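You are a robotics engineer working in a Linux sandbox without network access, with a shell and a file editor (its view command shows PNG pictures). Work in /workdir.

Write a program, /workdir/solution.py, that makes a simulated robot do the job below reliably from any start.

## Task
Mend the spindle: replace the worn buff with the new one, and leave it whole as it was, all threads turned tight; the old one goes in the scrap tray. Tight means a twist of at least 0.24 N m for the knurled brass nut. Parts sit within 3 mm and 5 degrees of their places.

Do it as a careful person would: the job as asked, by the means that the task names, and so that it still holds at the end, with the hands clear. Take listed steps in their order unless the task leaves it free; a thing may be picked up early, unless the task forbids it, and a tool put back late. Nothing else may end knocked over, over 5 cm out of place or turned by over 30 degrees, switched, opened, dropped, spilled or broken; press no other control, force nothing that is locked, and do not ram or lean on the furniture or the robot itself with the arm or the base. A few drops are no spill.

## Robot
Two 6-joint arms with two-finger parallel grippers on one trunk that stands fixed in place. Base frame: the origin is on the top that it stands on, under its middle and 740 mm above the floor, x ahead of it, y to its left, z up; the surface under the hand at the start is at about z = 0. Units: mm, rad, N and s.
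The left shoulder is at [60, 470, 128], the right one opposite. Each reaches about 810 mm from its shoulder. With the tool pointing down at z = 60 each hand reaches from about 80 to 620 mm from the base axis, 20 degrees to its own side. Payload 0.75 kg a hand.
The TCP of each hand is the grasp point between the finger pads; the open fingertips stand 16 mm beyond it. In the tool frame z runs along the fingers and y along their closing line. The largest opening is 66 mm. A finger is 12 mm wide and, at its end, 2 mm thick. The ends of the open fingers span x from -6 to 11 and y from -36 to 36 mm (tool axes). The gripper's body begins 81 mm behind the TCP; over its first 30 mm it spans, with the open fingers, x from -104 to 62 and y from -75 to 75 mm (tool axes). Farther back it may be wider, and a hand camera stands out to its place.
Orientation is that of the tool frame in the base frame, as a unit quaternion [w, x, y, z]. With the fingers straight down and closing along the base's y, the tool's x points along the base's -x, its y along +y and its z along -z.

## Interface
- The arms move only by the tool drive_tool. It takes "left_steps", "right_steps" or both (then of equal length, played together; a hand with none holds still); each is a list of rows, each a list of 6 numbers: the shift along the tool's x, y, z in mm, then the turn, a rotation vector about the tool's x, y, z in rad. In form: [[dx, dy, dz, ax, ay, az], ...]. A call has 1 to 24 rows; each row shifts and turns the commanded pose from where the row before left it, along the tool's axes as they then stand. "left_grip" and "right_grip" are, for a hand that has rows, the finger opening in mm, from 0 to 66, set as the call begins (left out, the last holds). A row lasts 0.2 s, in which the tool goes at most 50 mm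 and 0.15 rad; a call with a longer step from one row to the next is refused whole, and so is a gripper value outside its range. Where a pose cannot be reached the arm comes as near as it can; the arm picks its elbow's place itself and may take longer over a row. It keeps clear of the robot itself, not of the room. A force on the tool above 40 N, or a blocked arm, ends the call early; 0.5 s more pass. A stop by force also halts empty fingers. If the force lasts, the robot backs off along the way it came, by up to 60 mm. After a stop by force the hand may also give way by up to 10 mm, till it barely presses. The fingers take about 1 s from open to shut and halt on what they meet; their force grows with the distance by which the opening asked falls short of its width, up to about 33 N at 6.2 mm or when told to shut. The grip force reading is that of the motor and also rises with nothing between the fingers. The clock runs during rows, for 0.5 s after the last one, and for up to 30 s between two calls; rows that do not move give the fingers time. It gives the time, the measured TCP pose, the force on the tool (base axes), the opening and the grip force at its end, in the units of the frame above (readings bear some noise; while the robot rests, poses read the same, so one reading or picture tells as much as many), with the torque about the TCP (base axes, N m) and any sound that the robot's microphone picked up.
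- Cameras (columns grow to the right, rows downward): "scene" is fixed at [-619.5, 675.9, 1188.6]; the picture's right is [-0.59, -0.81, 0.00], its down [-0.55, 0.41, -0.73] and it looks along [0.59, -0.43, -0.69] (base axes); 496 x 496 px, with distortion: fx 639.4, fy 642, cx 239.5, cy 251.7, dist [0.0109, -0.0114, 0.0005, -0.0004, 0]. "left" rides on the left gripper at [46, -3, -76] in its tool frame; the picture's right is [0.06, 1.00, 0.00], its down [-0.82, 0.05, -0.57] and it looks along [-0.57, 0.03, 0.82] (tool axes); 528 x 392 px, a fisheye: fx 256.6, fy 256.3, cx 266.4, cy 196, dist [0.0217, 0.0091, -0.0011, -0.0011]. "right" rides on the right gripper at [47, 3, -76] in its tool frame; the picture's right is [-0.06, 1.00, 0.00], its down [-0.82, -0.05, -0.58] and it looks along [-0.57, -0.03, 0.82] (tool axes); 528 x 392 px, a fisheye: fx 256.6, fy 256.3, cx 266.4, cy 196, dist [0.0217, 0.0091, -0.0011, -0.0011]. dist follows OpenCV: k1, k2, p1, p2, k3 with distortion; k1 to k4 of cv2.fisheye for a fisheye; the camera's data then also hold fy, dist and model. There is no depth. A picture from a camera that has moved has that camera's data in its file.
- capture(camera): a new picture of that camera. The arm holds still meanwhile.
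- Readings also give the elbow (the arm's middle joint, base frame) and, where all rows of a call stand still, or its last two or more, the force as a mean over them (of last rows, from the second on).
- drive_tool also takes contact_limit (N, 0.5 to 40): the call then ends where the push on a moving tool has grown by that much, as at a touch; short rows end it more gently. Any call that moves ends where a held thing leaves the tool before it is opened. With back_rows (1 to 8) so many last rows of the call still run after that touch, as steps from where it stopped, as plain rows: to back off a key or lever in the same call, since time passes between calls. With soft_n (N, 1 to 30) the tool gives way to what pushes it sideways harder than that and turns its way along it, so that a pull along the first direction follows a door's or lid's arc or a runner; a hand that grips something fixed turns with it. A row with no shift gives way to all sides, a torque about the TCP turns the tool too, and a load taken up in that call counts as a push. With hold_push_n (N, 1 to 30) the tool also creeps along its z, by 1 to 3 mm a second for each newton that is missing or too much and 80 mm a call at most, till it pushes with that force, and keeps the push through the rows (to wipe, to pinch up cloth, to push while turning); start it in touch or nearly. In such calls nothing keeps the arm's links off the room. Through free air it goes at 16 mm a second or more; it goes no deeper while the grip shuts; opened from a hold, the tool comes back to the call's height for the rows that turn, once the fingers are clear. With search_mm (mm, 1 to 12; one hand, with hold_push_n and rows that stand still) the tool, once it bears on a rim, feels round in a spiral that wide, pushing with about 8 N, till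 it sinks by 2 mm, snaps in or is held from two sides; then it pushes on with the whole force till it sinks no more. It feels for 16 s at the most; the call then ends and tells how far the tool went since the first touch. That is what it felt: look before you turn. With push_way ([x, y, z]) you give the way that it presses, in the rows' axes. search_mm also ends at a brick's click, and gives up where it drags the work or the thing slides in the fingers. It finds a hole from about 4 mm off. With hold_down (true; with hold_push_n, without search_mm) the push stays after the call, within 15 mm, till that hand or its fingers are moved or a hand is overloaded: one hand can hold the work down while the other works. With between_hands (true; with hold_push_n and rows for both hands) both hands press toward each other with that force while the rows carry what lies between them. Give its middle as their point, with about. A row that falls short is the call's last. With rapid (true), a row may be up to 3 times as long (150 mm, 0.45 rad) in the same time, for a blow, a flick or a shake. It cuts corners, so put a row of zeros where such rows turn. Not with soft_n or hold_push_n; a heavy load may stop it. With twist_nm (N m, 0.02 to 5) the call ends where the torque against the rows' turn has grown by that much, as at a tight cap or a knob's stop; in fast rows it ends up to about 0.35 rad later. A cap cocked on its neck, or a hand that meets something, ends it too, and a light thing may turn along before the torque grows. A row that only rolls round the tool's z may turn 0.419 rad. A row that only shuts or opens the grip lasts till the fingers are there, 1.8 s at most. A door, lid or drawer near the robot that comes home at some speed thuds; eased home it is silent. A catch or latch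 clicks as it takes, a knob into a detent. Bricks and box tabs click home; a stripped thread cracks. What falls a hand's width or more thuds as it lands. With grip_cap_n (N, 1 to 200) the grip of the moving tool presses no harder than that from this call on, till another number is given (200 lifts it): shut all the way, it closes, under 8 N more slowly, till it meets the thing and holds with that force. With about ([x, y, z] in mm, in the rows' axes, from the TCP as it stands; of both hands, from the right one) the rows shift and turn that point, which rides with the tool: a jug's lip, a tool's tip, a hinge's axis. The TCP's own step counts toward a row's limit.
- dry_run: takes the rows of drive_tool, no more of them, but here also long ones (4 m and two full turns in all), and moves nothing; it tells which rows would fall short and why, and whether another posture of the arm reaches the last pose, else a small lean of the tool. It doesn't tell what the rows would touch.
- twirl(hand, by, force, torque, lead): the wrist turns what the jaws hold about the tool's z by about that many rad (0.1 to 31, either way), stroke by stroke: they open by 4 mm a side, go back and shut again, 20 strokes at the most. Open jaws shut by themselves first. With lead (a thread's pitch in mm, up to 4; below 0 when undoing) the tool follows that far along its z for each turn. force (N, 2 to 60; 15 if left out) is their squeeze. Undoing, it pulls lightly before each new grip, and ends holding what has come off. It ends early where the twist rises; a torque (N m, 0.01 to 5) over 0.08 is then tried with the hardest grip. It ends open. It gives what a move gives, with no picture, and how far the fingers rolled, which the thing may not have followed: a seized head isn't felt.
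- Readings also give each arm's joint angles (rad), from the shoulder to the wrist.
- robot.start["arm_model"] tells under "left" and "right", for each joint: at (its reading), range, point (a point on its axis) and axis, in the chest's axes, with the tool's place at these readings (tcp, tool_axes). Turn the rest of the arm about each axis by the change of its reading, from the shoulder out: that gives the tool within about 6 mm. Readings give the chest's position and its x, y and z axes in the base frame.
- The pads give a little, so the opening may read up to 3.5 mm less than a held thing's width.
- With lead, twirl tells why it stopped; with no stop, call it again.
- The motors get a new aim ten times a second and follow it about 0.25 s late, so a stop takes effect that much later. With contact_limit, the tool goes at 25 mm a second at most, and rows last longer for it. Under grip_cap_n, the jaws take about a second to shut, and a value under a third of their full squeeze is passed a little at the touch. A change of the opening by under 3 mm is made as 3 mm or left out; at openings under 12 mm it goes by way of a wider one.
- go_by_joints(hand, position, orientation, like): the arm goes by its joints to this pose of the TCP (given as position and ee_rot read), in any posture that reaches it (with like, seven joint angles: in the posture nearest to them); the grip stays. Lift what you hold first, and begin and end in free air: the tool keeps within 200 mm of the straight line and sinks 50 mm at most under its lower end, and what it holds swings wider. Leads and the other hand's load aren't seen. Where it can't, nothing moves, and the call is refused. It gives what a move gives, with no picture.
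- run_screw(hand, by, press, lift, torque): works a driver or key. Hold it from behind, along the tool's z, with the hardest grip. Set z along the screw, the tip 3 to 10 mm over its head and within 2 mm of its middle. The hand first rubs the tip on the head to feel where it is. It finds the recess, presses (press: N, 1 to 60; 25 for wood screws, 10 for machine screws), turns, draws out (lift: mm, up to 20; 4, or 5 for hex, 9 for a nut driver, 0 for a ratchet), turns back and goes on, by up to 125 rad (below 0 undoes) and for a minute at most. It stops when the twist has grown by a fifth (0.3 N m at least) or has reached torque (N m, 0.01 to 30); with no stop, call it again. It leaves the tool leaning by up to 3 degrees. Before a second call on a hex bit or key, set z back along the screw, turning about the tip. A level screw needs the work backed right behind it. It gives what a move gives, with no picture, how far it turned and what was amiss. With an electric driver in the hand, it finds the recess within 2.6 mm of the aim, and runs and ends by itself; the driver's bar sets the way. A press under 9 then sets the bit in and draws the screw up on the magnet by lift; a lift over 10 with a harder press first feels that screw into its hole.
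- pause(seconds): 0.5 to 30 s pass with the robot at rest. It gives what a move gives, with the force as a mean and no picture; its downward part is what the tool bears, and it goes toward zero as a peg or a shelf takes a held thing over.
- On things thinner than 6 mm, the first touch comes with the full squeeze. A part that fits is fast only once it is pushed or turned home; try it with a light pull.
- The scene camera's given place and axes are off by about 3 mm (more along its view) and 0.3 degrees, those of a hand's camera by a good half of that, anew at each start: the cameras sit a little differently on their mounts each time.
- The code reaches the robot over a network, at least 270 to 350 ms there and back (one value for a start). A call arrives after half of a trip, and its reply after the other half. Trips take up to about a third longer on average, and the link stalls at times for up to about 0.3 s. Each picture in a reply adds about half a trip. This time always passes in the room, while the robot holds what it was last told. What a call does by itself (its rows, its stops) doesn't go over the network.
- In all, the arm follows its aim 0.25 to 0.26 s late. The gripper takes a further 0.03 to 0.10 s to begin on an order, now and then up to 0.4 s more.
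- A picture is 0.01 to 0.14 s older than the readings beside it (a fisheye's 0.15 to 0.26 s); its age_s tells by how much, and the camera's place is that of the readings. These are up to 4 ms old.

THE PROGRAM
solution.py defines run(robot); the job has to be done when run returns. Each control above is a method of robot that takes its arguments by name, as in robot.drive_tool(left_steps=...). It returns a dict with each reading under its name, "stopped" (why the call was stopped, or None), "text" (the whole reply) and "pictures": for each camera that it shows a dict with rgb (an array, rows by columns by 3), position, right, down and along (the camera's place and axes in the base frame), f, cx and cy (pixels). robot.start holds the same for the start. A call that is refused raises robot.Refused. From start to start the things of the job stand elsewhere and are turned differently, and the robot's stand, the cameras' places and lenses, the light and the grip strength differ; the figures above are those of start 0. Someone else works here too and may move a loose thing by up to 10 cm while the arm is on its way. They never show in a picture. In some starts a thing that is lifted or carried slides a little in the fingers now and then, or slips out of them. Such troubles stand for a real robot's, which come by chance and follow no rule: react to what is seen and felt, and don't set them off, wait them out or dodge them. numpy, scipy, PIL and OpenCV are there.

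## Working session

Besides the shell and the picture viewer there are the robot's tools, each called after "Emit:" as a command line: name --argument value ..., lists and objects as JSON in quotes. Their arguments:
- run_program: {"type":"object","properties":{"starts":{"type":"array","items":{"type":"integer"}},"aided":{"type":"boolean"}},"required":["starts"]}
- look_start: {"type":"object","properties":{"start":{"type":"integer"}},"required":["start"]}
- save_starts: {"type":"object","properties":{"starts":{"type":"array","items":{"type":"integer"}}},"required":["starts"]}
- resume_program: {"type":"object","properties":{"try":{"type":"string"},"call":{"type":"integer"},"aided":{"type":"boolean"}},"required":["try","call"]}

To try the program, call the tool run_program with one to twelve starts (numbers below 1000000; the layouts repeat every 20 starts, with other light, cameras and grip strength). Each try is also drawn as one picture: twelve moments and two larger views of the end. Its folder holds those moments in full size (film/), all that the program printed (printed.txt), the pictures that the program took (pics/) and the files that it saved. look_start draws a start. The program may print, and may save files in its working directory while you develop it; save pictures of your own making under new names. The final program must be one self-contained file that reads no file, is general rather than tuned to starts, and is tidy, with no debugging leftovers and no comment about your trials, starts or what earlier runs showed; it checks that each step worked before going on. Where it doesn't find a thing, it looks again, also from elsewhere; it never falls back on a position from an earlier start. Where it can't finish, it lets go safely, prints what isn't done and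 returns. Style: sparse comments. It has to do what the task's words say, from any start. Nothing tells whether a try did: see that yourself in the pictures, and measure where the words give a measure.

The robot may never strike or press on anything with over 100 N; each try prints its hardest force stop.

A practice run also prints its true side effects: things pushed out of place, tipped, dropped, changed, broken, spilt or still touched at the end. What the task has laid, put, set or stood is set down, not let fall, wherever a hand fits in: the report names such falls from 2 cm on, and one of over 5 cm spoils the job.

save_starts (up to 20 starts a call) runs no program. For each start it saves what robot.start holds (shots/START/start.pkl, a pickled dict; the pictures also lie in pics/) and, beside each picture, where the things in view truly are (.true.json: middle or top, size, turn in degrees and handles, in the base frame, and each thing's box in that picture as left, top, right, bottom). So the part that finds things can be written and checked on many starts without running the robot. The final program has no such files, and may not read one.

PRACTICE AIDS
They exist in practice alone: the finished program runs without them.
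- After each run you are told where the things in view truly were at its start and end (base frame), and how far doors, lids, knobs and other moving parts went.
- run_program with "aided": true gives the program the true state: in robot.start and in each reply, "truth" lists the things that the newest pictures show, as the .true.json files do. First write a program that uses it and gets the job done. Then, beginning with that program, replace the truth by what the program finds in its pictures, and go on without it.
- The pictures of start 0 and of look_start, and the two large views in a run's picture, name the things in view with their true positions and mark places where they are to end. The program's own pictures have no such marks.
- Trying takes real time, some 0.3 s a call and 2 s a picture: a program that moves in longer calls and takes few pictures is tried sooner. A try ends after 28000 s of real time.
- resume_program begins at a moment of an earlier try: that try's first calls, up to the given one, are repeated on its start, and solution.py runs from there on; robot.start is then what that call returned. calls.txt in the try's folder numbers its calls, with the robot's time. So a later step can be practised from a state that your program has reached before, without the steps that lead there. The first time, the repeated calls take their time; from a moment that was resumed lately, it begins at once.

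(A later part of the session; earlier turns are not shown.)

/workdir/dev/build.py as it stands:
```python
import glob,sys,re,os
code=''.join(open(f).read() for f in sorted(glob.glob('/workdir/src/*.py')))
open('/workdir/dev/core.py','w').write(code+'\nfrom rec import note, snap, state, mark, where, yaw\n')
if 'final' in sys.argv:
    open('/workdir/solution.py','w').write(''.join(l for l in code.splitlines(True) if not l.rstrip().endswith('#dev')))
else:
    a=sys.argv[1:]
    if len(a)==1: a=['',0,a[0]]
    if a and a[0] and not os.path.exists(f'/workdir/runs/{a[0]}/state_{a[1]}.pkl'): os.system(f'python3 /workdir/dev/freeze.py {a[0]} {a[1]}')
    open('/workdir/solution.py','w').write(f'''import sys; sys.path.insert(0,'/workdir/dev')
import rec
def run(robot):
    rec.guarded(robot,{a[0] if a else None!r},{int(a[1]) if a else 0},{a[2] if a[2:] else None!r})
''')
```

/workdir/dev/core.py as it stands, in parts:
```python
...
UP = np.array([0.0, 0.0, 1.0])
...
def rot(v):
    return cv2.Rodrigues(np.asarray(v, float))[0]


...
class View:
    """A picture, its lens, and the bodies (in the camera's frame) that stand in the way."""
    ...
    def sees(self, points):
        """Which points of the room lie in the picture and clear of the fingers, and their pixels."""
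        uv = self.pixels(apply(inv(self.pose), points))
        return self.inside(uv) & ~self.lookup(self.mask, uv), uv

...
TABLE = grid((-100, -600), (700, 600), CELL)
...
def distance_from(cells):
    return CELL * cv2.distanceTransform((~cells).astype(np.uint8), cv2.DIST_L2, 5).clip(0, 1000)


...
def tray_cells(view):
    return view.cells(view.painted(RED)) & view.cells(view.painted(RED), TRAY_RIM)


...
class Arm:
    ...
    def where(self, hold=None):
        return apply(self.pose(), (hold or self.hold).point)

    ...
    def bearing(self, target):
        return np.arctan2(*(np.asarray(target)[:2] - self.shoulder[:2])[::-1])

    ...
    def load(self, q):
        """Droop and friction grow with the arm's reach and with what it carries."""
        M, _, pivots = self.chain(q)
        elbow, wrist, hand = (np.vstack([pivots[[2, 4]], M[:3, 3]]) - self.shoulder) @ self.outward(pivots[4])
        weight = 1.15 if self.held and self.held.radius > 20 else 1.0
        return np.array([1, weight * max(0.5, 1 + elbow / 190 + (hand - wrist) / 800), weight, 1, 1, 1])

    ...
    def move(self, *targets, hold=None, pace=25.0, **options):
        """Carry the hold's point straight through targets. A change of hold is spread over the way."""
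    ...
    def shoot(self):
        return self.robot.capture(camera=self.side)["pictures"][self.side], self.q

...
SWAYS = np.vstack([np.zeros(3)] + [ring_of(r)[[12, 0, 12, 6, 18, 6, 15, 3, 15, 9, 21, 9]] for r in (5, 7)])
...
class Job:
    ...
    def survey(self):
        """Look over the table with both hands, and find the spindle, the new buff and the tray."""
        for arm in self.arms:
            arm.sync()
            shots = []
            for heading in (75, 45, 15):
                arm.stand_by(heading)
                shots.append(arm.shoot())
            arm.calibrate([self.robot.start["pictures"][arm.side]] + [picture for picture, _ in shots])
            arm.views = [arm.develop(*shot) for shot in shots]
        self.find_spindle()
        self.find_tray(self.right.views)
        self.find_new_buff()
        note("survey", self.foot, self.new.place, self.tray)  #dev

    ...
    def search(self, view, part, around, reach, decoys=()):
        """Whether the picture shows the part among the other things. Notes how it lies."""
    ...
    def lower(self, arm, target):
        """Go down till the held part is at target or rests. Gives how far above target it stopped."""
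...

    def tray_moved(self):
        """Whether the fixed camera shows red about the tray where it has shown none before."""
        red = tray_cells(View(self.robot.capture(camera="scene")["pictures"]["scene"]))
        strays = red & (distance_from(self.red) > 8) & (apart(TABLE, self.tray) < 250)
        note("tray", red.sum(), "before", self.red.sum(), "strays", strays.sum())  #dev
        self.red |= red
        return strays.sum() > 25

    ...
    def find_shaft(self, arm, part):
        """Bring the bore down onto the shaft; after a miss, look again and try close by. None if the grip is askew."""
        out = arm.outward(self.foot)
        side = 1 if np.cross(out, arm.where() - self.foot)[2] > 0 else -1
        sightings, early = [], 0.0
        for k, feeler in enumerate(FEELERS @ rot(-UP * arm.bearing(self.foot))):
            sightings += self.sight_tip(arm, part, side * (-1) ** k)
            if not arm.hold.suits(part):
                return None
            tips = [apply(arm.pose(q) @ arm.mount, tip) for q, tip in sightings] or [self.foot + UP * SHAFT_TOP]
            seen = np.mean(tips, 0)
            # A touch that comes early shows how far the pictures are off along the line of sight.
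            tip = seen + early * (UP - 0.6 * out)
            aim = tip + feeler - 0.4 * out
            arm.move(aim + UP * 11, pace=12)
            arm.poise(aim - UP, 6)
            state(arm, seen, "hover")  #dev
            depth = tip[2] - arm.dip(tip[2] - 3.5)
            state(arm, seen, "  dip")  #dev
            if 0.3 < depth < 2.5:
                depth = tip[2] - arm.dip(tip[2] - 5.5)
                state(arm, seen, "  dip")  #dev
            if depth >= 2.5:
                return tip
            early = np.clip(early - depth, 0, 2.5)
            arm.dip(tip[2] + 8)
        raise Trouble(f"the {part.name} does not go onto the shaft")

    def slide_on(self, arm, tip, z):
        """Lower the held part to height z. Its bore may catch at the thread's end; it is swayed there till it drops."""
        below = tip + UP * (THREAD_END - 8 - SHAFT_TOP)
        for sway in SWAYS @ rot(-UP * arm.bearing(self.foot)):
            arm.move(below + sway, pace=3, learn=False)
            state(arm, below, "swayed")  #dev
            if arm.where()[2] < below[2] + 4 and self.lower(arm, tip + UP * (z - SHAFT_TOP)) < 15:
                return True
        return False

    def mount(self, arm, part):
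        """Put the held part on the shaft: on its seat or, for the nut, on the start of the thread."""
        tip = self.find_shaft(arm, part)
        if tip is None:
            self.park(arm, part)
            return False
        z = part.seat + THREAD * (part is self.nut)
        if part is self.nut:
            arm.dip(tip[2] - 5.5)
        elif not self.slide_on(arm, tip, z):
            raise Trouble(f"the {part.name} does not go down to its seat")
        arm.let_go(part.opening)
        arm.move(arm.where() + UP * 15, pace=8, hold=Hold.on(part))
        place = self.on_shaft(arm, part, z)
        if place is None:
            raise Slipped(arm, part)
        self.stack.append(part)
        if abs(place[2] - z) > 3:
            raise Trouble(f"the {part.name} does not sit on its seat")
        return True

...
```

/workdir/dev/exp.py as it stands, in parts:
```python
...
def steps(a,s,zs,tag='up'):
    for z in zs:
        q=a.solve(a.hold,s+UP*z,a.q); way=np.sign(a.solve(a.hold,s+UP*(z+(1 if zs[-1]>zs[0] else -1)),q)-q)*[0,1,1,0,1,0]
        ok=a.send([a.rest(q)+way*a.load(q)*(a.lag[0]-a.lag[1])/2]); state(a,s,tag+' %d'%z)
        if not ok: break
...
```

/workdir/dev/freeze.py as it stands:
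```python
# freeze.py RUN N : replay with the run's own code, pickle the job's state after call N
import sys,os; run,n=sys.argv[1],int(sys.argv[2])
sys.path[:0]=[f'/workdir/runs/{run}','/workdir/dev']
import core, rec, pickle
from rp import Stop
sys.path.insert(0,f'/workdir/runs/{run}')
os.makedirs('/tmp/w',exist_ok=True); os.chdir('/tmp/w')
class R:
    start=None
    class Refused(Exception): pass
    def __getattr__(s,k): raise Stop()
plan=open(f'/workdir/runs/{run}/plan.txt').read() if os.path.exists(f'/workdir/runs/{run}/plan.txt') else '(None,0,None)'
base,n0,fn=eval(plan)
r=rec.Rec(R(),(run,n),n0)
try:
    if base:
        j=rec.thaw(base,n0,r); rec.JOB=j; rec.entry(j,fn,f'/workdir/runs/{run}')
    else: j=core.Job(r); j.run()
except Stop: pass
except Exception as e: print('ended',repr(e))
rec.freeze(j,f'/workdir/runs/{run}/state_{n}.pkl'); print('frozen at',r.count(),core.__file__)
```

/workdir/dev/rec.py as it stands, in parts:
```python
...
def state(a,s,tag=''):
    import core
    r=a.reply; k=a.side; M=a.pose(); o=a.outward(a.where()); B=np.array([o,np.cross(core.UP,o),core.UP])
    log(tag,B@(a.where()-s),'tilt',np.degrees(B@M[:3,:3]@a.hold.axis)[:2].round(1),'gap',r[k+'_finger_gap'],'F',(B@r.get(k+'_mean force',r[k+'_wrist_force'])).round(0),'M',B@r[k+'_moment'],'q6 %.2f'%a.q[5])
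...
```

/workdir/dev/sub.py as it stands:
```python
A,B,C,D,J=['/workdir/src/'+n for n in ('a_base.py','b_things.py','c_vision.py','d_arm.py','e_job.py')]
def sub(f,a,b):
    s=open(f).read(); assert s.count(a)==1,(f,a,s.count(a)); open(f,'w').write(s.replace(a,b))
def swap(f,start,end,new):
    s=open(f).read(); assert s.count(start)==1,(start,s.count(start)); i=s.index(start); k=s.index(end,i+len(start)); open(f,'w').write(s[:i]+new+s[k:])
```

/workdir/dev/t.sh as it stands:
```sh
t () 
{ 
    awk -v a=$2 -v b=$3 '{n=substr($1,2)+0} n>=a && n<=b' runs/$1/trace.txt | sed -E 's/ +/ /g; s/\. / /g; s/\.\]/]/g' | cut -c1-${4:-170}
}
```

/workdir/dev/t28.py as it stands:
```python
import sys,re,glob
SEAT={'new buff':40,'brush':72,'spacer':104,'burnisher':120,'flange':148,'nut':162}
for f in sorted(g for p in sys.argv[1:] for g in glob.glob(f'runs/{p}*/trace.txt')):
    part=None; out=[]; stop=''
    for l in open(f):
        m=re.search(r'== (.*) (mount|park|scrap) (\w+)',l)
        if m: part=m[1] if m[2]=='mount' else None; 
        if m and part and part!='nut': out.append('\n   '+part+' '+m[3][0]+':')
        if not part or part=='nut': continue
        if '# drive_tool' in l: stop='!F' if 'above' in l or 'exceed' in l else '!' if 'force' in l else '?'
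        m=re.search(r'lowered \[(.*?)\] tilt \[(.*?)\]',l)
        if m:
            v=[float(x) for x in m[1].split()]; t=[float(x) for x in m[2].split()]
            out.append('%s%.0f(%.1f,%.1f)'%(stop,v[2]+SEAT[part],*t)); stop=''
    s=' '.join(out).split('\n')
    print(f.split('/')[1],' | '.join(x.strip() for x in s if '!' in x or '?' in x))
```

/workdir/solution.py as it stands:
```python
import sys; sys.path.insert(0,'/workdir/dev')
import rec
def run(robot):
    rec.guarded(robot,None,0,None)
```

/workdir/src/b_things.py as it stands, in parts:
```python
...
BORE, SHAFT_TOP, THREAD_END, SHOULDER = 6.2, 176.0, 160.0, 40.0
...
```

Emit:
run_program --starts '[200,201,203,205,206,208,210,211,212,213,215,217]' --aided true

```text
start 200: the program ran to its end; ended at 1054 s after 497 calls; force stops 0; side effects: none; picture: runs/036_start200/film.png
truly, at the start (base frame, mm): buff middle [104.0, 108.0, 16.0], turned -61.0 degrees; round horsehair brush middle [260.0, 0.0, 88.0], turned -90.0 degrees; felt burnisher middle [260.0, 0.0, 134.0], turned -90.0 degrees; clamping flange middle [260.0, 0.0, 155.0], turned -90.0 degrees; knurled brass nut middle [260.0, 0.0, 170.0], turned -90.0 degrees; worn buff middle [260.0, 0.0, 56.0], turned -90.0 degrees; scrap tray top [270.0, -330.0, 4.0], turned -90.0 degrees; leaflet middle [446.0, 340.0, 133.0], turned -86.0 degrees; scrap tray middle [270.0, -330.0, 18.0], turned -90.0 degrees
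truly, at the end (base frame, mm): buff middle [260.0, 0.0, 56.0], turned -46.0 degrees; round horsehair brush middle [260.0, 0.0, 88.0], turned -91.0 degrees; spindle spacer middle [260.0, 0.0, 112.0], turned -90.0 degrees; felt burnisher middle [260.0, 0.0, 134.0], turned -91.0 degrees; clamping flange middle [260.0, 0.0, 155.0], turned -91.0 degrees; knurled brass nut middle [260.0, 0.0, 170.0], turned 164.0 degrees; worn buff middle [271.0, -326.0, 20.0], turned -122.0 degrees; scrap tray top [270.0, -330.0, 4.0], turned -90.0 degrees; leaflet middle [446.0, 340.0, 133.0], turned -86.0 degrees; scrap tray middle [270.0, -330.0, 18.0], turned -90.0 degrees

start 201: the program ran to its end; ended at 1244 s after 572 calls; force stops 0; side effects: none; picture: runs/036_start201/film.png
truly, at the start (base frame, mm): buff middle [123.0, 247.0, 16.0], turned -32.0 degrees; round horsehair brush middle [260.0, 0.0, 88.0], turned -90.0 degrees; felt burnisher middle [260.0, 0.0, 134.0], turned -90.0 degrees; clamping flange middle [260.0, 0.0, 155.0], turned -90.0 degrees; knurled brass nut middle [260.0, 0.0, 170.0], turned -90.0 degrees; worn buff middle [260.0, 0.0, 56.0], turned -90.0 degrees; scrap tray top [270.0, -330.0, 4.0], turned -90.0 degrees; scrap tray middle [270.0, -330.0, 18.0], turned -90.0 degrees; leaflet middle [518.0, 300.0, 133.0], turned -106.0 degrees
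truly, at the end (base frame, mm): buff middle [260.0, 0.0, 56.0], turned -25.0 degrees; round horsehair brush middle [260.0, 0.0, 88.0], turned -88.0 degrees; felt burnisher middle [260.0, 0.0, 134.0], turned -88.0 degrees; clamping flange middle [260.0, 0.0, 155.0], turned -88.0 degrees; knurled brass nut middle [260.0, 0.0, 170.0], turned 160.0 degrees; worn buff middle [281.0, -333.0, 20.0], turned -98.0 degrees; scrap tray top [270.0, -330.0, 4.0], turned -90.0 degrees; scrap tray middle [270.0, -330.0, 18.0], turned -90.0 degrees; leaflet middle [518.0, 300.0, 133.0], turned -106.0 degrees
the nut slipped away
the nut slipped away

start 203: the program ran to its end; ended at 897 s after 428 calls; force stops 0; side effects: none; picture: runs/036_start203/film.png
truly, at the start (base frame, mm): buff middle [171.0, 326.0, 16.0], turned -114.0 degrees; round horsehair brush middle [260.0, 100.0, 88.0], turned -90.0 degrees; spindle spacer middle [260.0, 100.0, 112.0], turned -90.0 degrees; felt burnisher middle [260.0, 100.0, 134.0], turned -90.0 degrees; clamping flange middle [260.0, 100.0, 155.0], turned -90.0 degrees; knurled brass nut middle [260.0, 100.0, 170.0], turned -90.0 degrees; worn buff middle [260.0, 100.0, 56.0], turned -90.0 degrees; scrap tray top [270.0, -230.0, 4.0], turned -90.0 degrees; leaflet middle [452.0, 461.0, 133.0], turned -105.0 degrees; scrap tray middle [270.0, -230.0, 18.0], turned -90.0 degrees
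truly, at the end (base frame, mm): buff middle [260.0, 100.0, 56.0], turned -127.0 degrees; round horsehair brush middle [260.0, 100.0, 88.0], turned -83.0 degrees; spindle spacer middle [260.0, 100.0, 112.0], turned -87.0 degrees; felt burnisher middle [260.0, 100.0, 134.0], turned -85.0 degrees; clamping flange middle [260.0, 100.0, 155.0], turned -85.0 degrees; knurled brass nut middle [260.0, 100.0, 170.0], turned 123.0 degrees; worn buff middle [283.0, -230.0, 20.0], turned -113.0 degrees; scrap tray top [271.0, -229.0, 4.0], turned -90.0 degrees; leaflet middle [452.0, 461.0, 133.0], turned -105.0 degrees; scrap tray middle [271.0, -229.0, 18.0], turned -90.0 degrees

start 205: the program ran to its end; ended at 956 s after 466 calls; force stops 0; side effects: none; picture: runs/036_start205/film.png
truly, at the start (base frame, mm): buff middle [204.0, 346.0, 16.0], turned -75.0 degrees; round horsehair brush middle [210.0, 50.0, 88.0], turned -90.0 degrees; felt burnisher middle [210.0, 50.0, 134.0], turned -90.0 degrees; clamping flange middle [210.0, 50.0, 155.0], turned -90.0 degrees; knurled brass nut middle [210.0, 50.0, 170.0], turned -90.0 degrees; worn buff middle [210.0, 50.0, 56.0], turned -90.0 degrees; scrap tray top [220.0, -280.0, 4.0], turned -90.0 degrees; scrap tray middle [220.0, -280.0, 18.0], turned -90.0 degrees; leaflet middle [431.0, 445.0, 133.0], turned -79.0 degrees
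truly, at the end (base frame, mm): buff middle [210.0, 50.0, 56.0], turned -103.0 degrees; round horsehair brush middle [210.0, 50.0, 88.0], turned -91.0 degrees; felt burnisher middle [210.0, 50.0, 134.0], turned -93.0 degrees; clamping flange middle [210.0, 50.0, 155.0], turned -94.0 degrees; knurled brass nut middle [210.0, 50.0, 170.0], turned 172.0 degrees; worn buff middle [227.0, -282.0, 20.0], turned -116.0 degrees; scrap tray top [220.0, -280.0, 4.0], turned -90.0 degrees; leaflet middle [431.0, 445.0, 133.0], turned -79.0 degrees; scrap tray middle [220.0, -280.0, 18.0], turned -90.0 degrees

start 206: the program ran to its end; ended at 952 s after 449 calls; force stops 0; side effects: none; picture: runs/036_start206/film.png
truly, at the start (base frame, mm): buff middle [154.0, 94.0, 16.0], turned -57.0 degrees; round horsehair brush middle [310.0, 50.0, 88.0], turned -90.0 degrees; felt burnisher middle [310.0, 50.0, 134.0], turned -90.0 degrees; clamping flange middle [310.0, 50.0, 155.0], turned -90.0 degrees; knurled brass nut middle [310.0, 50.0, 170.0], turned -90.0 degrees; worn buff middle [310.0, 50.0, 56.0], turned -90.0 degrees; scrap tray top [320.0, -280.0, 4.0], turned -90.0 degrees; scrap tray middle [320.0, -280.0, 18.0], turned -90.0 degrees; leaflet middle [489.0, 301.0, 133.0], turned -92.0 degrees
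truly, at the end (base frame, mm): buff middle [310.0, 50.0, 56.0], turned -39.0 degrees; round horsehair brush middle [310.0, 50.0, 88.0], turned -81.0 degrees; felt burnisher middle [310.0, 50.0, 134.0], turned -79.0 degrees; clamping flange middle [310.0, 50.0, 155.0], turned -82.0 degrees; knurled brass nut middle [310.0, 50.0, 170.0], turned 142.0 degrees; worn buff middle [322.0, -282.0, 20.0], turned -120.0 degrees; scrap tray top [320.0, -280.0, 4.0], turned -90.0 degrees; leaflet middle [489.0, 301.0, 133.0], turned -92.0 degrees; scrap tray middle [320.0, -280.0, 18.0], turned -90.0 degrees

start 208: the program ran to its end; ended at 925 s after 447 calls; force stops 0; side effects: none; picture: runs/036_start208/film.png
truly, at the start (base frame, mm): buff middle [202.0, 342.0, 16.0], turned -151.0 degrees; round horsehair brush middle [160.0, 150.0, 88.0], turned -90.0 degrees; felt burnisher middle [160.0, 150.0, 134.0], turned -90.0 degrees; clamping flange middle [160.0, 150.0, 155.0], turned -90.0 degrees; knurled brass nut middle [160.0, 150.0, 170.0], turned -90.0 degrees; worn buff middle [160.0, 150.0, 56.0], turned -90.0 degrees; scrap tray top [170.0, -180.0, 4.0], turned -90.0 degrees; leaflet middle [439.0, 477.0, 133.0], turned -79.0 degrees; scrap tray middle [170.0, -180.0, 18.0], turned -90.0 degrees
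truly, at the end (base frame, mm): buff middle [160.0, 150.0, 56.0], turned 176.0 degrees; round horsehair brush middle [160.0, 150.0, 88.0], turned -97.0 degrees; spindle spacer middle [160.0, 150.0, 112.0], turned -95.0 degrees; felt burnisher middle [160.0, 150.0, 134.0], turned -97.0 degrees; clamping flange middle [160.0, 150.0, 155.0], turned -97.0 degrees; knurled brass nut middle [160.0, 150.0, 170.0], turned 143.0 degrees; worn buff middle [169.0, -173.0, 20.0], turned -101.0 degrees; scrap tray top [170.0, -180.0, 4.0], turned -90.0 degrees; leaflet middle [439.0, 477.0, 133.0], turned -79.0 degrees; scrap tray middle [170.0, -180.0, 18.0], turned -90.0 degrees

start 210: the program ran to its end; ended at 1004 s after 473 calls; force stops 0; side effects: none; picture: runs/036_start210/film.png
truly, at the start (base frame, mm): buff middle [313.0, 266.0, 16.0], turned 67.0 degrees; round horsehair brush middle [310.0, 0.0, 88.0], turned -90.0 degrees; felt burnisher middle [310.0, 0.0, 134.0], turned -90.0 degrees; clamping flange middle [310.0, 0.0, 155.0], turned -90.0 degrees; knurled brass nut middle [310.0, 0.0, 170.0], turned -90.0 degrees; worn buff middle [310.0, 0.0, 56.0], turned -90.0 degrees; scrap tray top [320.0, -330.0, 4.0], turned -90.0 degrees; leaflet middle [571.0, 333.0, 133.0], turned -105.0 degrees; scrap tray middle [320.0, -330.0, 18.0], turned -90.0 degrees
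truly, at the end (base frame, mm): buff middle [310.0, 0.0, 56.0], turned 47.0 degrees; round horsehair brush middle [310.0, 0.0, 88.0], turned -82.0 degrees; felt burnisher middle [310.0, 0.0, 134.0], turned -81.0 degrees; clamping flange middle [310.0, 0.0, 155.0], turned -81.0 degrees; knurled brass nut middle [310.0, 0.0, 170.0], turned 96.0 degrees; worn buff middle [329.0, -334.0, 20.0], turned -127.0 degrees; scrap tray top [320.0, -330.0, 4.0], turned -90.0 degrees; scrap tray middle [320.0, -330.0, 18.0], turned -90.0 degrees; leaflet middle [571.0, 333.0, 133.0], turned -105.0 degrees

start 211: the program ran to its end; ended at 938 s after 457 calls; force stops 0; side effects: none; picture: runs/036_start211/film.png
truly, at the start (base frame, mm): buff middle [157.0, 118.0, 16.0], turned 70.0 degrees; round horsehair brush middle [310.0, 50.0, 88.0], turned -90.0 degrees; felt burnisher middle [310.0, 50.0, 134.0], turned -90.0 degrees; clamping flange middle [310.0, 50.0, 155.0], turned -90.0 degrees; knurled brass nut middle [310.0, 50.0, 170.0], turned -90.0 degrees; worn buff middle [310.0, 50.0, 56.0], turned -90.0 degrees; scrap tray top [320.0, -280.0, 4.0], turned -90.0 degrees; scrap tray middle [320.0, -280.0, 18.0], turned -90.0 degrees; leaflet middle [562.0, 315.0, 133.0], turned -98.0 degrees
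truly, at the end (base frame, mm): buff middle [310.0, 50.0, 56.0], turned 96.0 degrees; round horsehair brush middle [310.0, 50.0, 88.0], turned -82.0 degrees; felt burnisher middle [310.0, 50.0, 134.0], turned -83.0 degrees; clamping flange middle [310.0, 50.0, 155.0], turned -82.0 degrees; knurled brass nut middle [310.0, 50.0, 170.0], turned 179.0 degrees; worn buff middle [315.0, -280.0, 20.0], turned -114.0 degrees; scrap tray top [320.0, -280.0, 4.0], turned -90.0 degrees; scrap tray middle [320.0, -280.0, 18.0], turned -90.0 degrees; leaflet middle [562.0, 315.0, 133.0], turned -98.0 degrees

start 212: the program ran to its end; ended at 992 s after 475 calls; force stops 0; side effects: none; picture: runs/036_start212/film.png
truly, at the start (base frame, mm): buff middle [148.0, 265.0, 16.0], turned -91.0 degrees; round horsehair brush middle [210.0, 50.0, 88.0], turned -90.0 degrees; felt burnisher middle [210.0, 50.0, 134.0], turned -90.0 degrees; clamping flange middle [210.0, 50.0, 155.0], turned -90.0 degrees; knurled brass nut middle [210.0, 50.0, 170.0], turned -90.0 degrees; worn buff middle [210.0, 50.0, 56.0], turned -90.0 degrees; scrap tray top [220.0, -280.0, 4.0], turned -90.0 degrees; scrap tray middle [220.0, -280.0, 18.0], turned -90.0 degrees; leaflet middle [536.0, 228.0, 133.0], turned -89.0 degrees
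truly, at the end (base frame, mm): buff middle [210.0, 50.0, 56.0], turned -92.0 degrees; round horsehair brush middle [210.0, 50.0, 88.0], turned -94.0 degrees; felt burnisher middle [210.0, 50.0, 134.0], turned -94.0 degrees; clamping flange middle [210.0, 50.0, 155.0], turned -94.0 degrees; knurled brass nut middle [210.0, 50.0, 170.0], turned 154.0 degrees; worn buff middle [232.0, -280.0, 20.0], turned -117.0 degrees; scrap tray top [220.0, -280.0, 4.0], turned -90.0 degrees; scrap tray middle [220.0, -280.0, 18.0], turned -90.0 degrees; leaflet middle [536.0, 228.0, 133.0], turned -89.0 degrees

start 213: the program ran to its end; ended at 931 s after 448 calls; force stops 0; side effects: none; picture: runs/036_start213/film.png
truly, at the start (base frame, mm): buff middle [183.0, 257.0, 16.0], turned 169.0 degrees; round horsehair brush middle [260.0, 100.0, 88.0], turned -90.0 degrees; spindle spacer middle [260.0, 100.0, 112.0], turned -90.0 degrees; felt burnisher middle [260.0, 100.0, 134.0], turned -90.0 degrees; clamping flange middle [260.0, 100.0, 155.0], turned -90.0 degrees; knurled brass nut middle [260.0, 100.0, 170.0], turned -90.0 degrees; worn buff middle [260.0, 100.0, 56.0], turned -90.0 degrees; scrap tray top [270.0, -230.0, 4.0], turned -90.0 degrees; scrap tray middle [270.0, -230.0, 18.0], turned -90.0 degrees; leaflet middle [446.0, 482.0, 133.0], turned -104.0 degrees
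truly, at the end (base frame, mm): buff middle [260.0, 100.0, 56.0], turned 169.0 degrees; round horsehair brush middle [260.0, 100.0, 88.0], turned -82.0 degrees; spindle spacer middle [260.0, 100.0, 112.0], turned -49.0 degrees; felt burnisher middle [260.0, 100.0, 134.0], turned -44.0 degrees; clamping flange middle [260.0, 100.0, 155.0], turned -82.0 degrees; knurled brass nut middle [260.0, 100.0, 170.0], turned 154.0 degrees; worn buff middle [275.0, -230.0, 20.0], turned -110.0 degrees; scrap tray top [271.0, -229.0, 4.0], turned -90.0 degrees; leaflet middle [446.0, 482.0, 133.0], turned -104.0 degrees; scrap tray middle [271.0, -229.0, 18.0], turned -90.0 degrees

start 215: the program ran to its end; ended at 930 s after 445 calls; force stops 0; side effects: none; picture: runs/036_start215/film.png
truly, at the start (base frame, mm): buff middle [212.0, 266.0, 16.0], turned -111.0 degrees; round horsehair brush middle [160.0, 100.0, 88.0], turned -90.0 degrees; felt burnisher middle [160.0, 100.0, 134.0], turned -90.0 degrees; clamping flange middle [160.0, 100.0, 155.0], turned -90.0 degrees; knurled brass nut middle [160.0, 100.0, 170.0], turned -90.0 degrees; worn buff middle [160.0, 100.0, 56.0], turned -90.0 degrees; scrap tray top [170.0, -230.0, 4.0], turned -90.0 degrees; leaflet middle [430.0, 409.0, 133.0], turned -100.0 degrees; scrap tray middle [170.0, -230.0, 18.0], turned -90.0 degrees
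truly, at the end (base frame, mm): buff middle [160.0, 100.0, 56.0], turned -141.0 degrees; round horsehair brush middle [160.0, 100.0, 88.0], turned -94.0 degrees; spindle spacer middle [160.0, 100.0, 112.0], turned -93.0 degrees; felt burnisher middle [160.0, 100.0, 134.0], turned -95.0 degrees; clamping flange middle [160.0, 100.0, 155.0], turned -95.0 degrees; knurled brass nut middle [160.0, 100.0, 170.0], turned 177.0 degrees; worn buff middle [191.0, -227.0, 20.0], turned -110.0 degrees; scrap tray top [170.0, -230.0, 4.0], turned -90.0 degrees; leaflet middle [430.0, 409.0, 133.0], turned -100.0 degrees; scrap tray middle [170.0, -230.0, 18.0], turned -90.0 degrees

start 217: the program ran to its end; ended at 1024 s after 478 calls; force stops 0; side effects: none; picture: runs/036_start217/film.png
truly, at the start (base frame, mm): buff middle [175.0, 252.0, 16.0], turned 124.0 degrees; round horsehair brush middle [310.0, -50.0, 88.0], turned -90.0 degrees; felt burnisher middle [310.0, -50.0, 134.0], turned -90.0 degrees; clamping flange middle [310.0, -50.0, 155.0], turned -90.0 degrees; knurled brass nut middle [310.0, -50.0, 170.0], turned -90.0 degrees; worn buff middle [310.0, -50.0, 56.0], turned -90.0 degrees; scrap tray top [320.0, -380.0, 4.0], turned -90.0 degrees; leaflet middle [512.0, 142.0, 133.0], turned -93.0 degrees; scrap tray middle [320.0, -380.0, 18.0], turned -90.0 degrees
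truly, at the end (base frame, mm): buff middle [310.0, -50.0, 56.0], turned 133.0 degrees; round horsehair brush middle [310.0, -50.0, 88.0], turned -99.0 degrees; spindle spacer middle [310.0, -50.0, 112.0], turned -98.0 degrees; felt burnisher middle [310.0, -50.0, 134.0], turned -100.0 degrees; clamping flange middle [310.0, -50.0, 155.0], turned -98.0 degrees; knurled brass nut middle [310.0, -50.0, 170.0], turned 159.0 degrees; worn buff middle [327.0, -382.0, 20.0], turned -137.0 degrees; scrap tray top [320.0, -380.0, 4.0], turned -90.0 degrees; scrap tray middle [320.0, -380.0, 18.0], turned -90.0 degrees; leaflet middle [512.0, 142.0, 133.0], turned -93.0 degrees
the new buff slipped away
```

```bash
cd /workdir && cat dev/sum.py | head -40; python3 dev/sum.py 036 | cut -c1-220; python3 dev/t28.py 036; for f in runs/036*/trace.txt; do echo -n "$(grep -c swayed $f) "; done
```

```text
import sys,re,glob,numpy as np
for d in sorted(glob.glob('/workdir/runs/'+sys.argv[1]+'*')):
    out=[]; 
    for l in open(d+'/trace.txt'):
        m=re.match(r'\[(\d+) (\d+)s\] (.*)',l)
        if not m: continue
        n,t=m[1],m[3]
        if t.startswith('=='):
            w=t.split(); out.append(' '+(w[1][:3]+w[-2][0].upper()+w[-1][0] if len(w)>2 else w[1].upper()+'@'+n))
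        elif t.startswith('hover'): out.append('+')
        elif t.startswith('found') and out: out.append('[found@%s %s]'%(n,np.array(t.split('off by')[1].strip(' []').split(),float).round().astype(int)))
        elif t.startswith('way') and ' 0.0 ' not in t: out.append('[%s]'%t[4:])
        elif t.lstrip().startswith('#') and 'dry_run' not in t and 'torque grew' not in t: out.append('[#%s %s]'%(n,re.sub(r'.*hand\): |drive_tool|None|\s+',' ',t)[:45].strip()))
        elif t.startswith(('FAILED','REFUSED')): out.append(' @%s %s'%(n,t[:200]))
        elif t.startswith('firm'): out.append('F' if 'torque' in t or 'stopped' in t else 'f')
        elif t.startswith('stroke'): out.append('!' if 'stopped' in t else '.')
        elif t.startswith('END'): out.append(' END %ss'%m[2])
        elif t.startswith('tray') and int(t.split()[-1])>10: out.append('[strays %s]'%t.split()[-1])
        elif t.startswith('spot seen') and int(t.split()[-1])>15: out.append('[taken@%s %s]'%(n,t.split()[-1]))
        m=re.match(r'held (.*?) (\d\.\d+)/\d+ \[(.*?)\] \[(.*?)\] gap (.*)',t)
        if m:
            p=np.array(m[3].split(),float); a=np.array(m[4].split(),float)
            if np.abs(p).max()>3 or np.abs(a).max()>6 or float(m[2])<.55: out.append('[h@%s s%s %dmm %ddeg]'%(n,m[2],np.abs(p).max(),np.abs(a).max()))
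    print(d[14:]+':'+''.join(out))
036_start200: nutPr....... flaPr burPr spaPr bruPr worSr[h@169 s0.74 3mm 0deg] newMl+++++[#253 the force on the tool changed by as much as][#255 the force on the tool changed by as much as][#257 the force on the tool cha
036_start201: newPl nutPl.......[#88 the held thing left the tool; the commanded] SLIPPED@89[found@98 [-27 112  16]] nutPl flaPl burPl[h@187 s0.93 4mm 0deg] spaPl bruPl worSr newMl[h@277 s0.71 3mm 0deg]++ bruMl[h@317 s0.
036_start203: newPl nutPl....... flaPl burPl spaPl bruPl worSr newMl+[#231 the force on the tool changed by as much as] bruMl+ spaMl+ burMl+[#316 the held thing left the tool; the commanded] flaMl+ nutMl+ TIGHTEN@374....
036_start205: newPl nutPl....... flaPl burPl spaPl bruPl worSr[strays 25] newMl[#236 #     ["left hand out of reach, approached a]+ bruMl+ spaMl+ burMl+ flaMl+ nutMl+ TIGHTEN@409......!FF END 956s
036_start206: nutPl....... flaPl burPl spaPl bruPl worSr[h@174 s0.70 3mm 0deg][strays 103] newMl++ bruMl+ spaMl+ burMl+ flaMl+ nutMl+ TIGHTEN@390......!FF END 951s
036_start208: newPl nutPl....... flaPl burPl[h@121 s0.89 4mm 1deg] spaPl bruPl worSr[strays 125] newMl+ bruMl+ spaMl++ burMl+ flaMl+ nutMl+ TIGHTEN@392......!FF END 925s
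036_start210: nutPl.......[h@64 s0.93 4mm 0deg] flaPl burPl spaPl bruPl worSr[strays 96] newMl[found@212 [-16   0   1]]+ bruMl++[#277 the force on the tool changed by as much as][#279 the force on the tool changed by as 
036_start211: nutPl....... flaPl burPl spaPl bruPl worSr newMl[found@200 [-68  39   2]]+[#225 the force on the tool changed by as much as] bruMl+ spaMl++ burMl+ flaMl+ nutMl++ TIGHTEN@399......!FF END 938s
036_start212: newPl nutPl....... flaPl burPl spaPl bruPl worSr[strays 91] newMl+ bruMl+ spaMl++ burMl+ flaMl+ nutMl+ TIGHTEN@417......!FF END 992s
036_start213: newPl nutPl....... flaPl burPl spaPl bruPl worSr newMl+ bruMl+ spaMl+ burMl+ flaMl+ nutMl++ TIGHTEN@390......!FF END 931s
036_start215: nutPl....... flaPl burPl spaPl bruPl worSr[strays 47][#196 #     ["right hand out of reach, approached] newMl[#214 #     ["left hand out of reach, approached a]+ bruMl+ spaMl+ burMl+ flaMl+ nutMl+ TIGHTEN@3
036_start217: newPl[#31 the held thing left the tool; the commanded] SLIPPED@32[found@42 [0 2 1]] newPl[h@56 s0.73 4mm 0deg] nutPr....... flaPr burPr spaPr[h@179 s0.96 4mm 0deg] bruPr worSr[strays 40] newMl+ bruMr+ spaMr
036_start200 new buff l: !142(-0.3,0.3) !142(-1.1,-0.0) !142(-1.7,0.3) !142(-2.8,-0.1) !78(-0.6,0.1) 43(-0.6,-0.1)
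036_start201 
036_start203 new buff l: !42(0.0,-0.3) | burnisher l: ?121(-0.7,-0.1)
036_start205 new buff l: 41(-0.5,-0.0) ?40(0.1,-0.0)
036_start206 
036_start208 
036_start210 brush l: !141(-1.9,0.2) !141(-3.4,0.3) !141(-4.7,0.2) 71(-0.6,0.2)
036_start211 new buff l: !143(0.4,0.2) 41(0.0,-0.1)
036_start212 
036_start213 
036_start215 new buff l: ?40(-0.3,-0.3)
036_start217 
15 11 13 9 8 13 13 12 13 12 14 9 
```

```bash
cd /workdir && . dev/t.sh; grep -h "out of reach" runs/036_start205/trace.txt runs/036_start215/trace.txt | cut -c1-420; t 036_start205 226 238 150; echo; t 036_start215 186 198 150; echo;  t 036_start200 205 252 130 | grep -v poise
```

```text
[236 482s]   # drive_tool None ["left hand out of reach, approached as far as the arm can: row 3 (row 3: the arm can't take that pose from this posture; short by 10.0 mm and 0.0 rad)"]
[196 418s]   # drive_tool None ["right hand out of reach, approached as far as the arm can: row 2 (row 2: the arm can't take that pose from this posture; short by 11.0 mm and 0.0 rad)"]
[214 451s]   # drive_tool None ["left hand out of reach, approached as far as the arm can: row 1 (row 1: the arm can't take that pose from this posture; short by 4.0 mm and 0.0 rad)"]
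[229 469s] confirm new buff 0.88/295 [-0.65 0.56 0.19] z 1.2 tilt 1.2
[230 469s] way left 42 deg 0.0 cost 0
[235 480s] confirm new buff 0.86/241 [ 1.69 1.28 -1.12] z 0.1 tilt 0.5
[236 482s] # drive_tool None ["left hand out of reach, approached as far as the arm can: row 3 (row 3: the arm can't take that pose from this posture;
[238 483s] confirm new buff 0.80/283 [2.58 0.29 1.22] z 1.3 tilt 0.2

[190 407s] tray 702 before 1075 strays 0
[192 410s] held worn buff 0.71/263 [-0.06 0 0.24] [-0.11 0.08 0.1 ] gap 38.5
[193 414s] lowered [-1.2 0.97 0.16] tilt [ 0.1 -0.3] gap 38.5 F [-0 -0 -2] M [ 0.02 -0.01 -0.02] q6 -0.06
[196 418s] # drive_tool None ["right hand out of reach, approached as far as the arm can: row 2 (row 2: the arm can't take that pose from this posture
[198 419s] confirm worn buff 0.84/298 [ 2.91 -0.15 -1.07] z 3.1 tilt 0.2

[211 448s] hover [-0.28 -0.36 5.52] tilt [-0.9 -0 ] gap 36.0 F [ 3 -1 0] M [-0.02 0.07 0.03] q6 -0.01
[212 450s] dip [-0.44 -0.23 -0.21] tilt [-0 -0.1] gap 36.0 F [-5 0 1] M [-0.03 0.22 -0.03] q6 -0.01
[216 457s] held new buff 0.73/263 [ 0.09 -0 -0.13] [ 0.08 0.17 -0.07] gap 36.0
[216 457s] sight 0.91/122 [-0.99 0.18 0.72] q45 [-0 0.67] 0
[216 457s] tip 1.00 [-0.01 -0.32 0 ] [ -0.34 -0.11 176.4 ]
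[223 472s] hover [-0.52 -0.31 6.95] tilt [-0.7 0.4] gap 36.0 F [ 2 -0 0] M [-0.02 0.11 -0.06] q6 -0.02
[224 474s] dip [ 0.78 -0.28 0.52] tilt [-0.1 0.4] gap 36.0 F [-1 0 0] M [ 0 -0.08 -0.05] q6 -0.02
[228 481s] held new buff 0.74/263 [-0.01 0.01 0.05] [-0.07 -0.02 0.07] gap 36.0
[228 481s] sight 0.90/150 [-0.26 0.4 0.27] q45 [0 0.67] 0
[228 481s] tip 0.93 [ 0.21 -0.18 0 ] [ -0.02 0.16 176.26]
[231 488s] hover [-0.85 -0.12 5.7 ] tilt [-0.7 -0.4] gap 36.0 F [ 2 -0 -0] M [0.02 0.1 0.01] q6 -0.01
[232 491s] dip [-0.13 0.07 0.28] tilt [-0.1 -0.4] gap 36.0 F [ 0 -1 2] M [0.08 0.19 0 ] q6 -0.01
[236 497s] held new buff 0.71/263 [ 0.07 -0.01 -0.12] [ 0.07 0.19 -0.06] gap 36.0
[236 497s] sight 0.87/125 [0.22 0.97 0.44] q45 [-0 0.67] 0
[236 497s] tip 1.00 [-0.01 -0.31 0 ] [ 0.1 0.58 176.48]
[240 507s] hover [0.38 0.31 4.82] tilt [-0.6 0 ] gap 36.0 F [ 1 -1 -0] M [-0.05 0.06 0.04] q6 -0.01
[241 509s] dip [1.73 0.21 0.52] tilt [-0.2 0.1] gap 36.0 F [-0 -1 -1] M [-0.01 0.05 -0.02] q6 -0.01
[245 516s] held new buff 0.75/263 [-0.09 0.03 0.15] [-0.06 -0.15 0.06] gap 36.0
[245 516s] sight 0.93/126 [-0.31 0.33 0.22] q45 [-0 0.66] 0
[245 516s] tip 0.93 [ 0.19 -0.18 0 ] [ -0.07 0.11 176.22]
[248 523s] hover [-1.98 -0.07 5.2 ] tilt [-0.9 -0 ] gap 36.0 F [ 1 0 -1] M [0.02 0.02 0.03] q6 -0.01
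[249 525s] dip [-1.27 0.48 -2.65] tilt [ 0.1 -0 ] gap 36.0 F [-1 -1 -1] M [-0.04 -0.09 -0.01] q6 -0.01
[250 528s] swayed [-0.14 -0.2 8.23] tilt [-0.7 0.1] gap 36.0 F [-5 0 2] M [ 0.03 0.08 -0.01] q6 -0.02
[251 531s] swayed [-1.28 0.15 6.33] tilt [-1.3 -0.1] gap 36.0 F [ 7 -0 -0] M [-0.02 -0.08 0.01] q6 -0.01
[252 533s] swayed [-0.35 0.34 0.49] tilt [0.7 0.1] gap 36.0 F [-13 -1 2] M [ 0.02 0.23 -0.04] q6 -0.02
```

```bash
cd /workdir && cat > dev/t29.py <<'E'
import sys,re,glob,collections,numpy as np
R=collections.defaultdict(list); N=collections.defaultdict(list)
for f in sorted(g for p in sys.argv[1:] for g in glob.glob(f'runs/{p}*/trace.txt')):
    part=None; last=None
    for l in open(f):
        m=re.search(r'== (.*) (mount|park|scrap) (\w+)',l)
        if m: part=m[1] if m[2]=='mount' else None; N[part].append(0)
        m=re.search(r'(hover|dip) \[(.*?)\] tilt \[(.*?)\]',l)
        if m and part:
            v=[float(x) for x in m[2].split()]
            if m[1]=='hover': R[part].append(v+[0,0,0]); N[part][-1]+=1
            else: R[part][-1][3:]=v
for p,r in R.items():
    r=np.array(r); ok=r[:,5]<-1.5
    print(p,'tries',np.bincount(N[p]),'ok hover',r[ok,:2].mean(0).round(2),r[ok,:2].std(0).round(2),'ok dip',r[ok,3:5].mean(0).round(2),r[ok,3:5].std(0).round(2),'bad hover',r[~ok,:2].mean(0).round(2),'bad dip',r[~ok,3:6].mean(0).round(2))
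E
python3 dev/t29.py 026 034 036 2>/dev/null; grep -h "^\[.*tray" runs/036_start2{06,08,10}/trace.txt | cut -c1-80; ls runs/036_start208/pics/*scene.png
```

```text
new buff tries [ 0 14  8  3  0  2  0  0  2] ok hover [-1.48 -0.02] [0.58 0.39] ok dip [-0.94 -0.14] [0.58 0.61] bad hover [-1.09 -0.46] bad dip [ 0.23 -0.7   0.76]
brush tries [ 3 24  3  1] ok hover [-1.22  0.15] [0.49 0.33] ok dip [-0.15  0.06] [0.63 0.31] bad hover [-1.19 -0.36] bad dip [ 0.08 -0.19  0.43]
spacer tries [ 0 16 11  0  1] ok hover [-1.24  0.05] [0.6  0.26] ok dip [-0.76 -0.12] [0.54 0.42] bad hover [-0.84  0.08] bad dip [ 0.26 -0.02  0.82]
burnisher tries [ 0 19  5] ok hover [-1.22 -0.03] [0.5  0.27] ok dip [-0.74 -0.04] [0.65 0.39] bad hover [-1.    0.03] bad dip [ 0.48 -0.11  0.96]
flange tries [ 0 24] ok hover [-1.17 -0.02] [0.3  0.27] ok dip [-0.61  0.01] [0.5  0.35] bad hover [nan nan] bad dip [nan nan nan]
nut tries [ 2 22  2] ok hover [-1.06 -0.01] [0.37 0.31] ok dip [-0.16 -0.06] [0.38 0.26] bad hover [-1.36  0.02] bad dip [-1.74  0.23  0.49]
[178 384s] tray 559 before 783 strays 103
[189 408s] tray 501 before 909 strays 0
[197 419s] tray 356 before 917 strays 0
[193 403s] tray 458 before 559 strays 125
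[204 426s] tray 433 before 703 strays 2
[212 437s] tray 315 before 717 strays 0
[178 382s] tray 410 before 535 strays 96
[190 406s] tray 475 before 652 strays 4
[198 418s] tray 368 before 677 strays 0
runs/036_start208/pics/000_scene.png
runs/036_start208/pics/231_scene.png
runs/036_start208/pics/243_scene.png
runs/036_start208/pics/251_scene.png
```

```bash
cd /workdir/dev && cat > /tmp/t.py <<'E'
import sys; sys.path.insert(0,'/workdir/dev')
from views import *
import cv2
rows=[]
for run in ('036_start208','036_start206'):
    start,calls=pickle.load(open(f'/workdir/runs/{run}/calls.pkl','rb'))
    pics=[start['pictures']['scene']]+[r['pictures']['scene'] for n,k,r in calls if n=='capture' and k['camera']=='scene']
    red0=None; ims=[]
    for p in pics[:3]:
        v=View(p); red=tray_cells(v); im=v.rgb[...,::-1].copy()
        if red0 is None: red0=red
        st=red&(distance_from(red0)>8)
        for uv in v.sees(TABLE[st])[1]: cv2.circle(im,tuple(int(x) for x in uv),1,(0,255,0),-1)
        ims.append(cv2.resize(im[60:330,170:480],None,fx=1.6,fy=1.6))
    rows.append(np.hstack(ims))
cv2.imwrite('/workdir/view/a.png',np.vstack(rows))
E
python3 /tmp/t.py
```

```text
(no output)
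```

View /workdir/view/a.png

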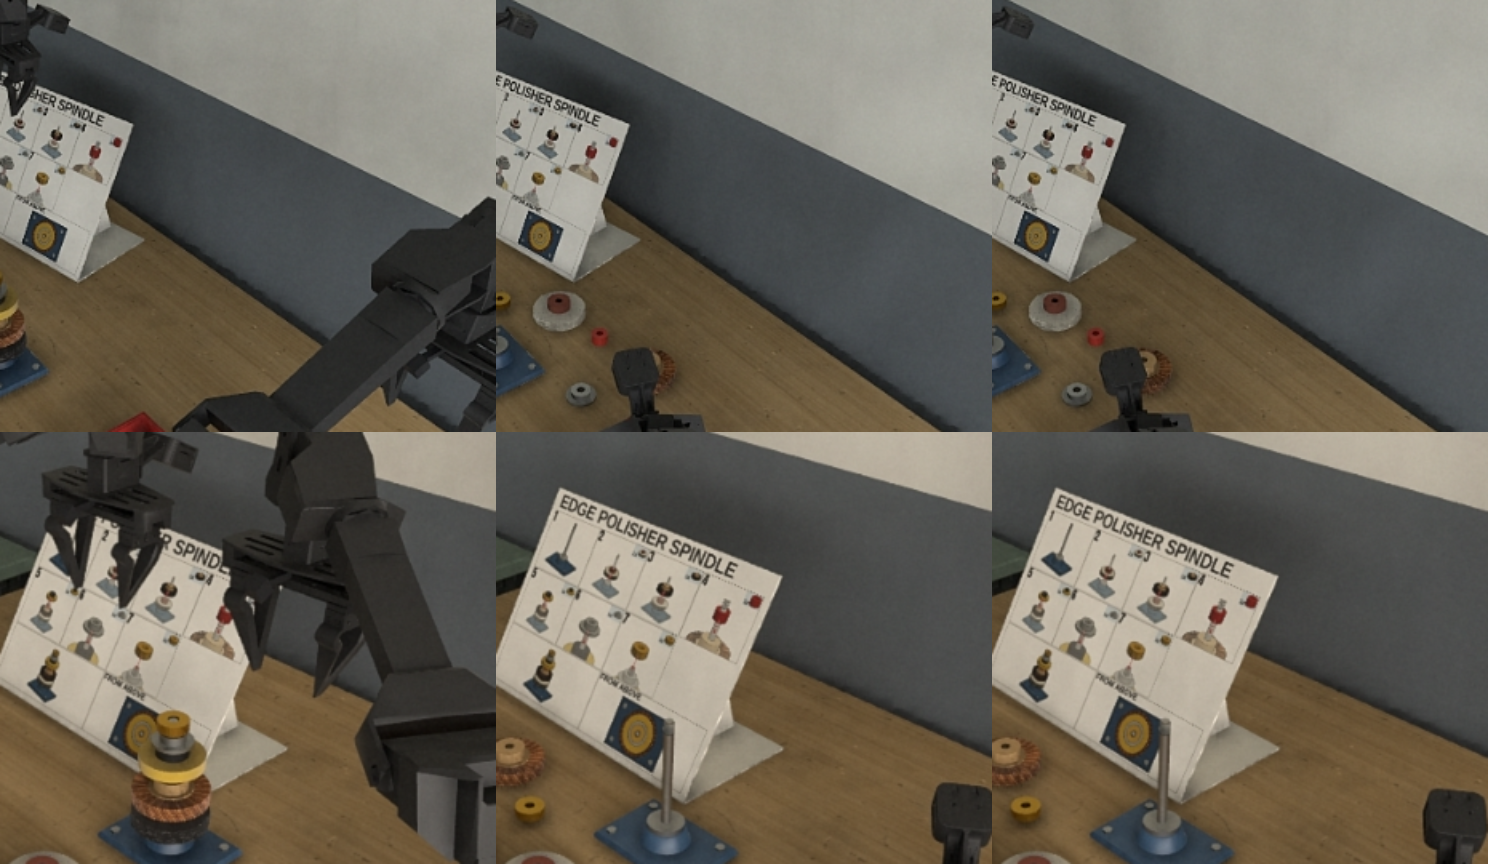

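```bash
cd /workdir && cat > /tmp/e.py <<'E'
import sys; sys.path.insert(0,'dev')
from sub import *
swap(J,'    def slide_on(self, arm, tip, z):','    def mount(self','''    def slide_on(self, arm, part, tip):
        """Lower the held part to its seat. Each step of its bore may catch at the thread's end, and is swayed past."""
        for _ in range(3):
            for low in {0, part.steps[-1][1]}:
                below = tip + UP * (THREAD_END - low - 8 - SHAFT_TOP)
                for sway in SWAYS @ rot(-UP * arm.bearing(self.foot)):
                    arm.move(below + sway, pace=3, learn=False)
                    state(arm, below, "swayed")  #dev
                    if arm.where()[2] < below[2] + 4:
                        break
            if self.lower(arm, tip + UP * (part.seat - SHAFT_TOP)) < 15:
                return True
        return False

''')
sub(J,"for low in {0, part.steps[-1][1]}:","for low in sorted({0, part.steps[-1][1]}):")
sub(J,"elif not self.slide_on(arm, tip, z):","elif not self.slide_on(arm, part, tip):")
sub(J,"aim = tip + feeler - 0.4 * out","aim = tip + feeler - (0.3 + part.pitch / 80) * out")
sub(J,'''                shots.append(arm.shoot())
''','''                shots.append(arm.shoot())
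                if arm is self.right:
                    self.red |= self.red_cells()
''')
sub(J,'''    def tray_moved(self):
        """Whether the fixed camera shows red about the tray where it has shown none before."""
        red = tray_cells(View(self.robot.capture(camera="scene")["pictures"]["scene"]))
''','''    def red_cells(self):
        return tray_cells(View(self.robot.capture(camera="scene")["pictures"]["scene"]))

    def tray_moved(self):
        """Whether the fixed camera shows red about the tray where it has shown none before."""
        red = self.red_cells()
''')
E
python3 /tmp/e.py && python3 dev/build.py && cat > dev/t30.py <<'E'
import sys,re,glob,pickle,numpy as np
for f in sorted(glob.glob('/workdir/runs/0[1-9]*/trace.txt')):
    L=open(f).read().split('\n'); cur=''; calls=None; run=f.split('/')[-2]
    for i,l in enumerate(L):
        if '== ' in l and 'slipped' not in l: cur=l.split('== ')[1]; 
        if 'held thing left' in l and any('slipped' in x for x in L[i:i+4]):
            n=int(l[1:].split()[0]); first=eval(open(f[:-9]+'plan.txt').read())[1]
            if calls is None: calls=pickle.load(open(f[:-9]+'calls.pkl','rb'))[1]
            name,kw,r=calls[n-first-1]; side='left' if 'left_steps' in kw else 'right'
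            g=[int(x[1:].split()[0]) for x in L[:i] if ' grip ' in x or 'stroke' in x][-1:]
            g0=calls[g[0]-first-1][2] if g else r
            fd=[x for x in L[i:i+60] if '] found' in x][:1]
            print(run,n,cur,re.search(r'row \d+',l)[0],'at',np.round(r[side+'_position']).astype(int),'moved',(np.array(r[side+'_position'])-g0[side+'_position']).round().astype(int),'dt %.0f'%(r['clock']-g0['clock']),re.sub(r'\s+',' ',fd[0].split(']',2)[2])[:50] if fd else '')
E
python3 dev/t30.py
```

```text
026_start21 267 brush mount left row 7 at [268 346  68] moved [ 2  1 27] dt 2  off by [-3.2 5. -3.76]
026_start21 291 brush mount left row 8 at [299 168 231] moved [  34 -181  192] dt 10  off by [ -31.87 -176.57 29.31]
026_start23 81 nut park left row 5 at [257 100 215] moved [-1  2 25] dt 11  off by [-55.66 184.17 -5.05]
026_start24 371 nut mount left row 8 at [157 116 212] moved [ -1  -2 191] dt 6  off by [39.24 74.62 -3.69]
026_start25 33 new buff park left row 6 at [201 341 185] moved [ -1  -1 146] dt 5  off by [-0.72 -0.41 3.37]
028_start2 65 nut park left row 8 at [160 211 130] moved [-42 165 -63] dt 15  lean 0 off by [-0.23 0.91 -0.99]
029_start1 253 nut park left row 7 at [ 27 -83  52] moved [ 1  2 27] dt 2  lean 0 off by [ 0.06 -1.26 1.23]
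029_start19 371 burnisher park left row 7 at [106 134 319] moved [-30 162 279] dt 9  lean 180 off by [ 9.72 -36.35 27.21]
029_start7 598 burnisher park left row 5 at [217 -92 342] moved [  0 -44  -1] dt 5 
030_start0 118 new buff park left row 6 at [134  -9 190] moved [  3   0 148] dt 5 
031_start0 65 new buff park left row 8 at [ 150 -126   72] moved [ 1 -1 30] dt 2  lean 0 off by [-0.42 3.41 0.76]
031_start17 32  row 6 at [168 251 178] moved [ -3  -2 140] dt 5 
036_start201 88 nut park left row 14 at [119 203 214] moved [-142  204   18] dt 14  lean 180 off by [-27.43 111.7 15.66]
036_start201 444 nut mount right row 5 at [ 348 -124  152] moved [  3   0 136] dt 5  lean 180 off by [-47.95 -16.03 14.79]
036_start217 31 new buff park left row 8 at [174 259  67] moved [-3 -2 26] dt 2  lean 0 off by [-0.27 1.95 1.19]
```

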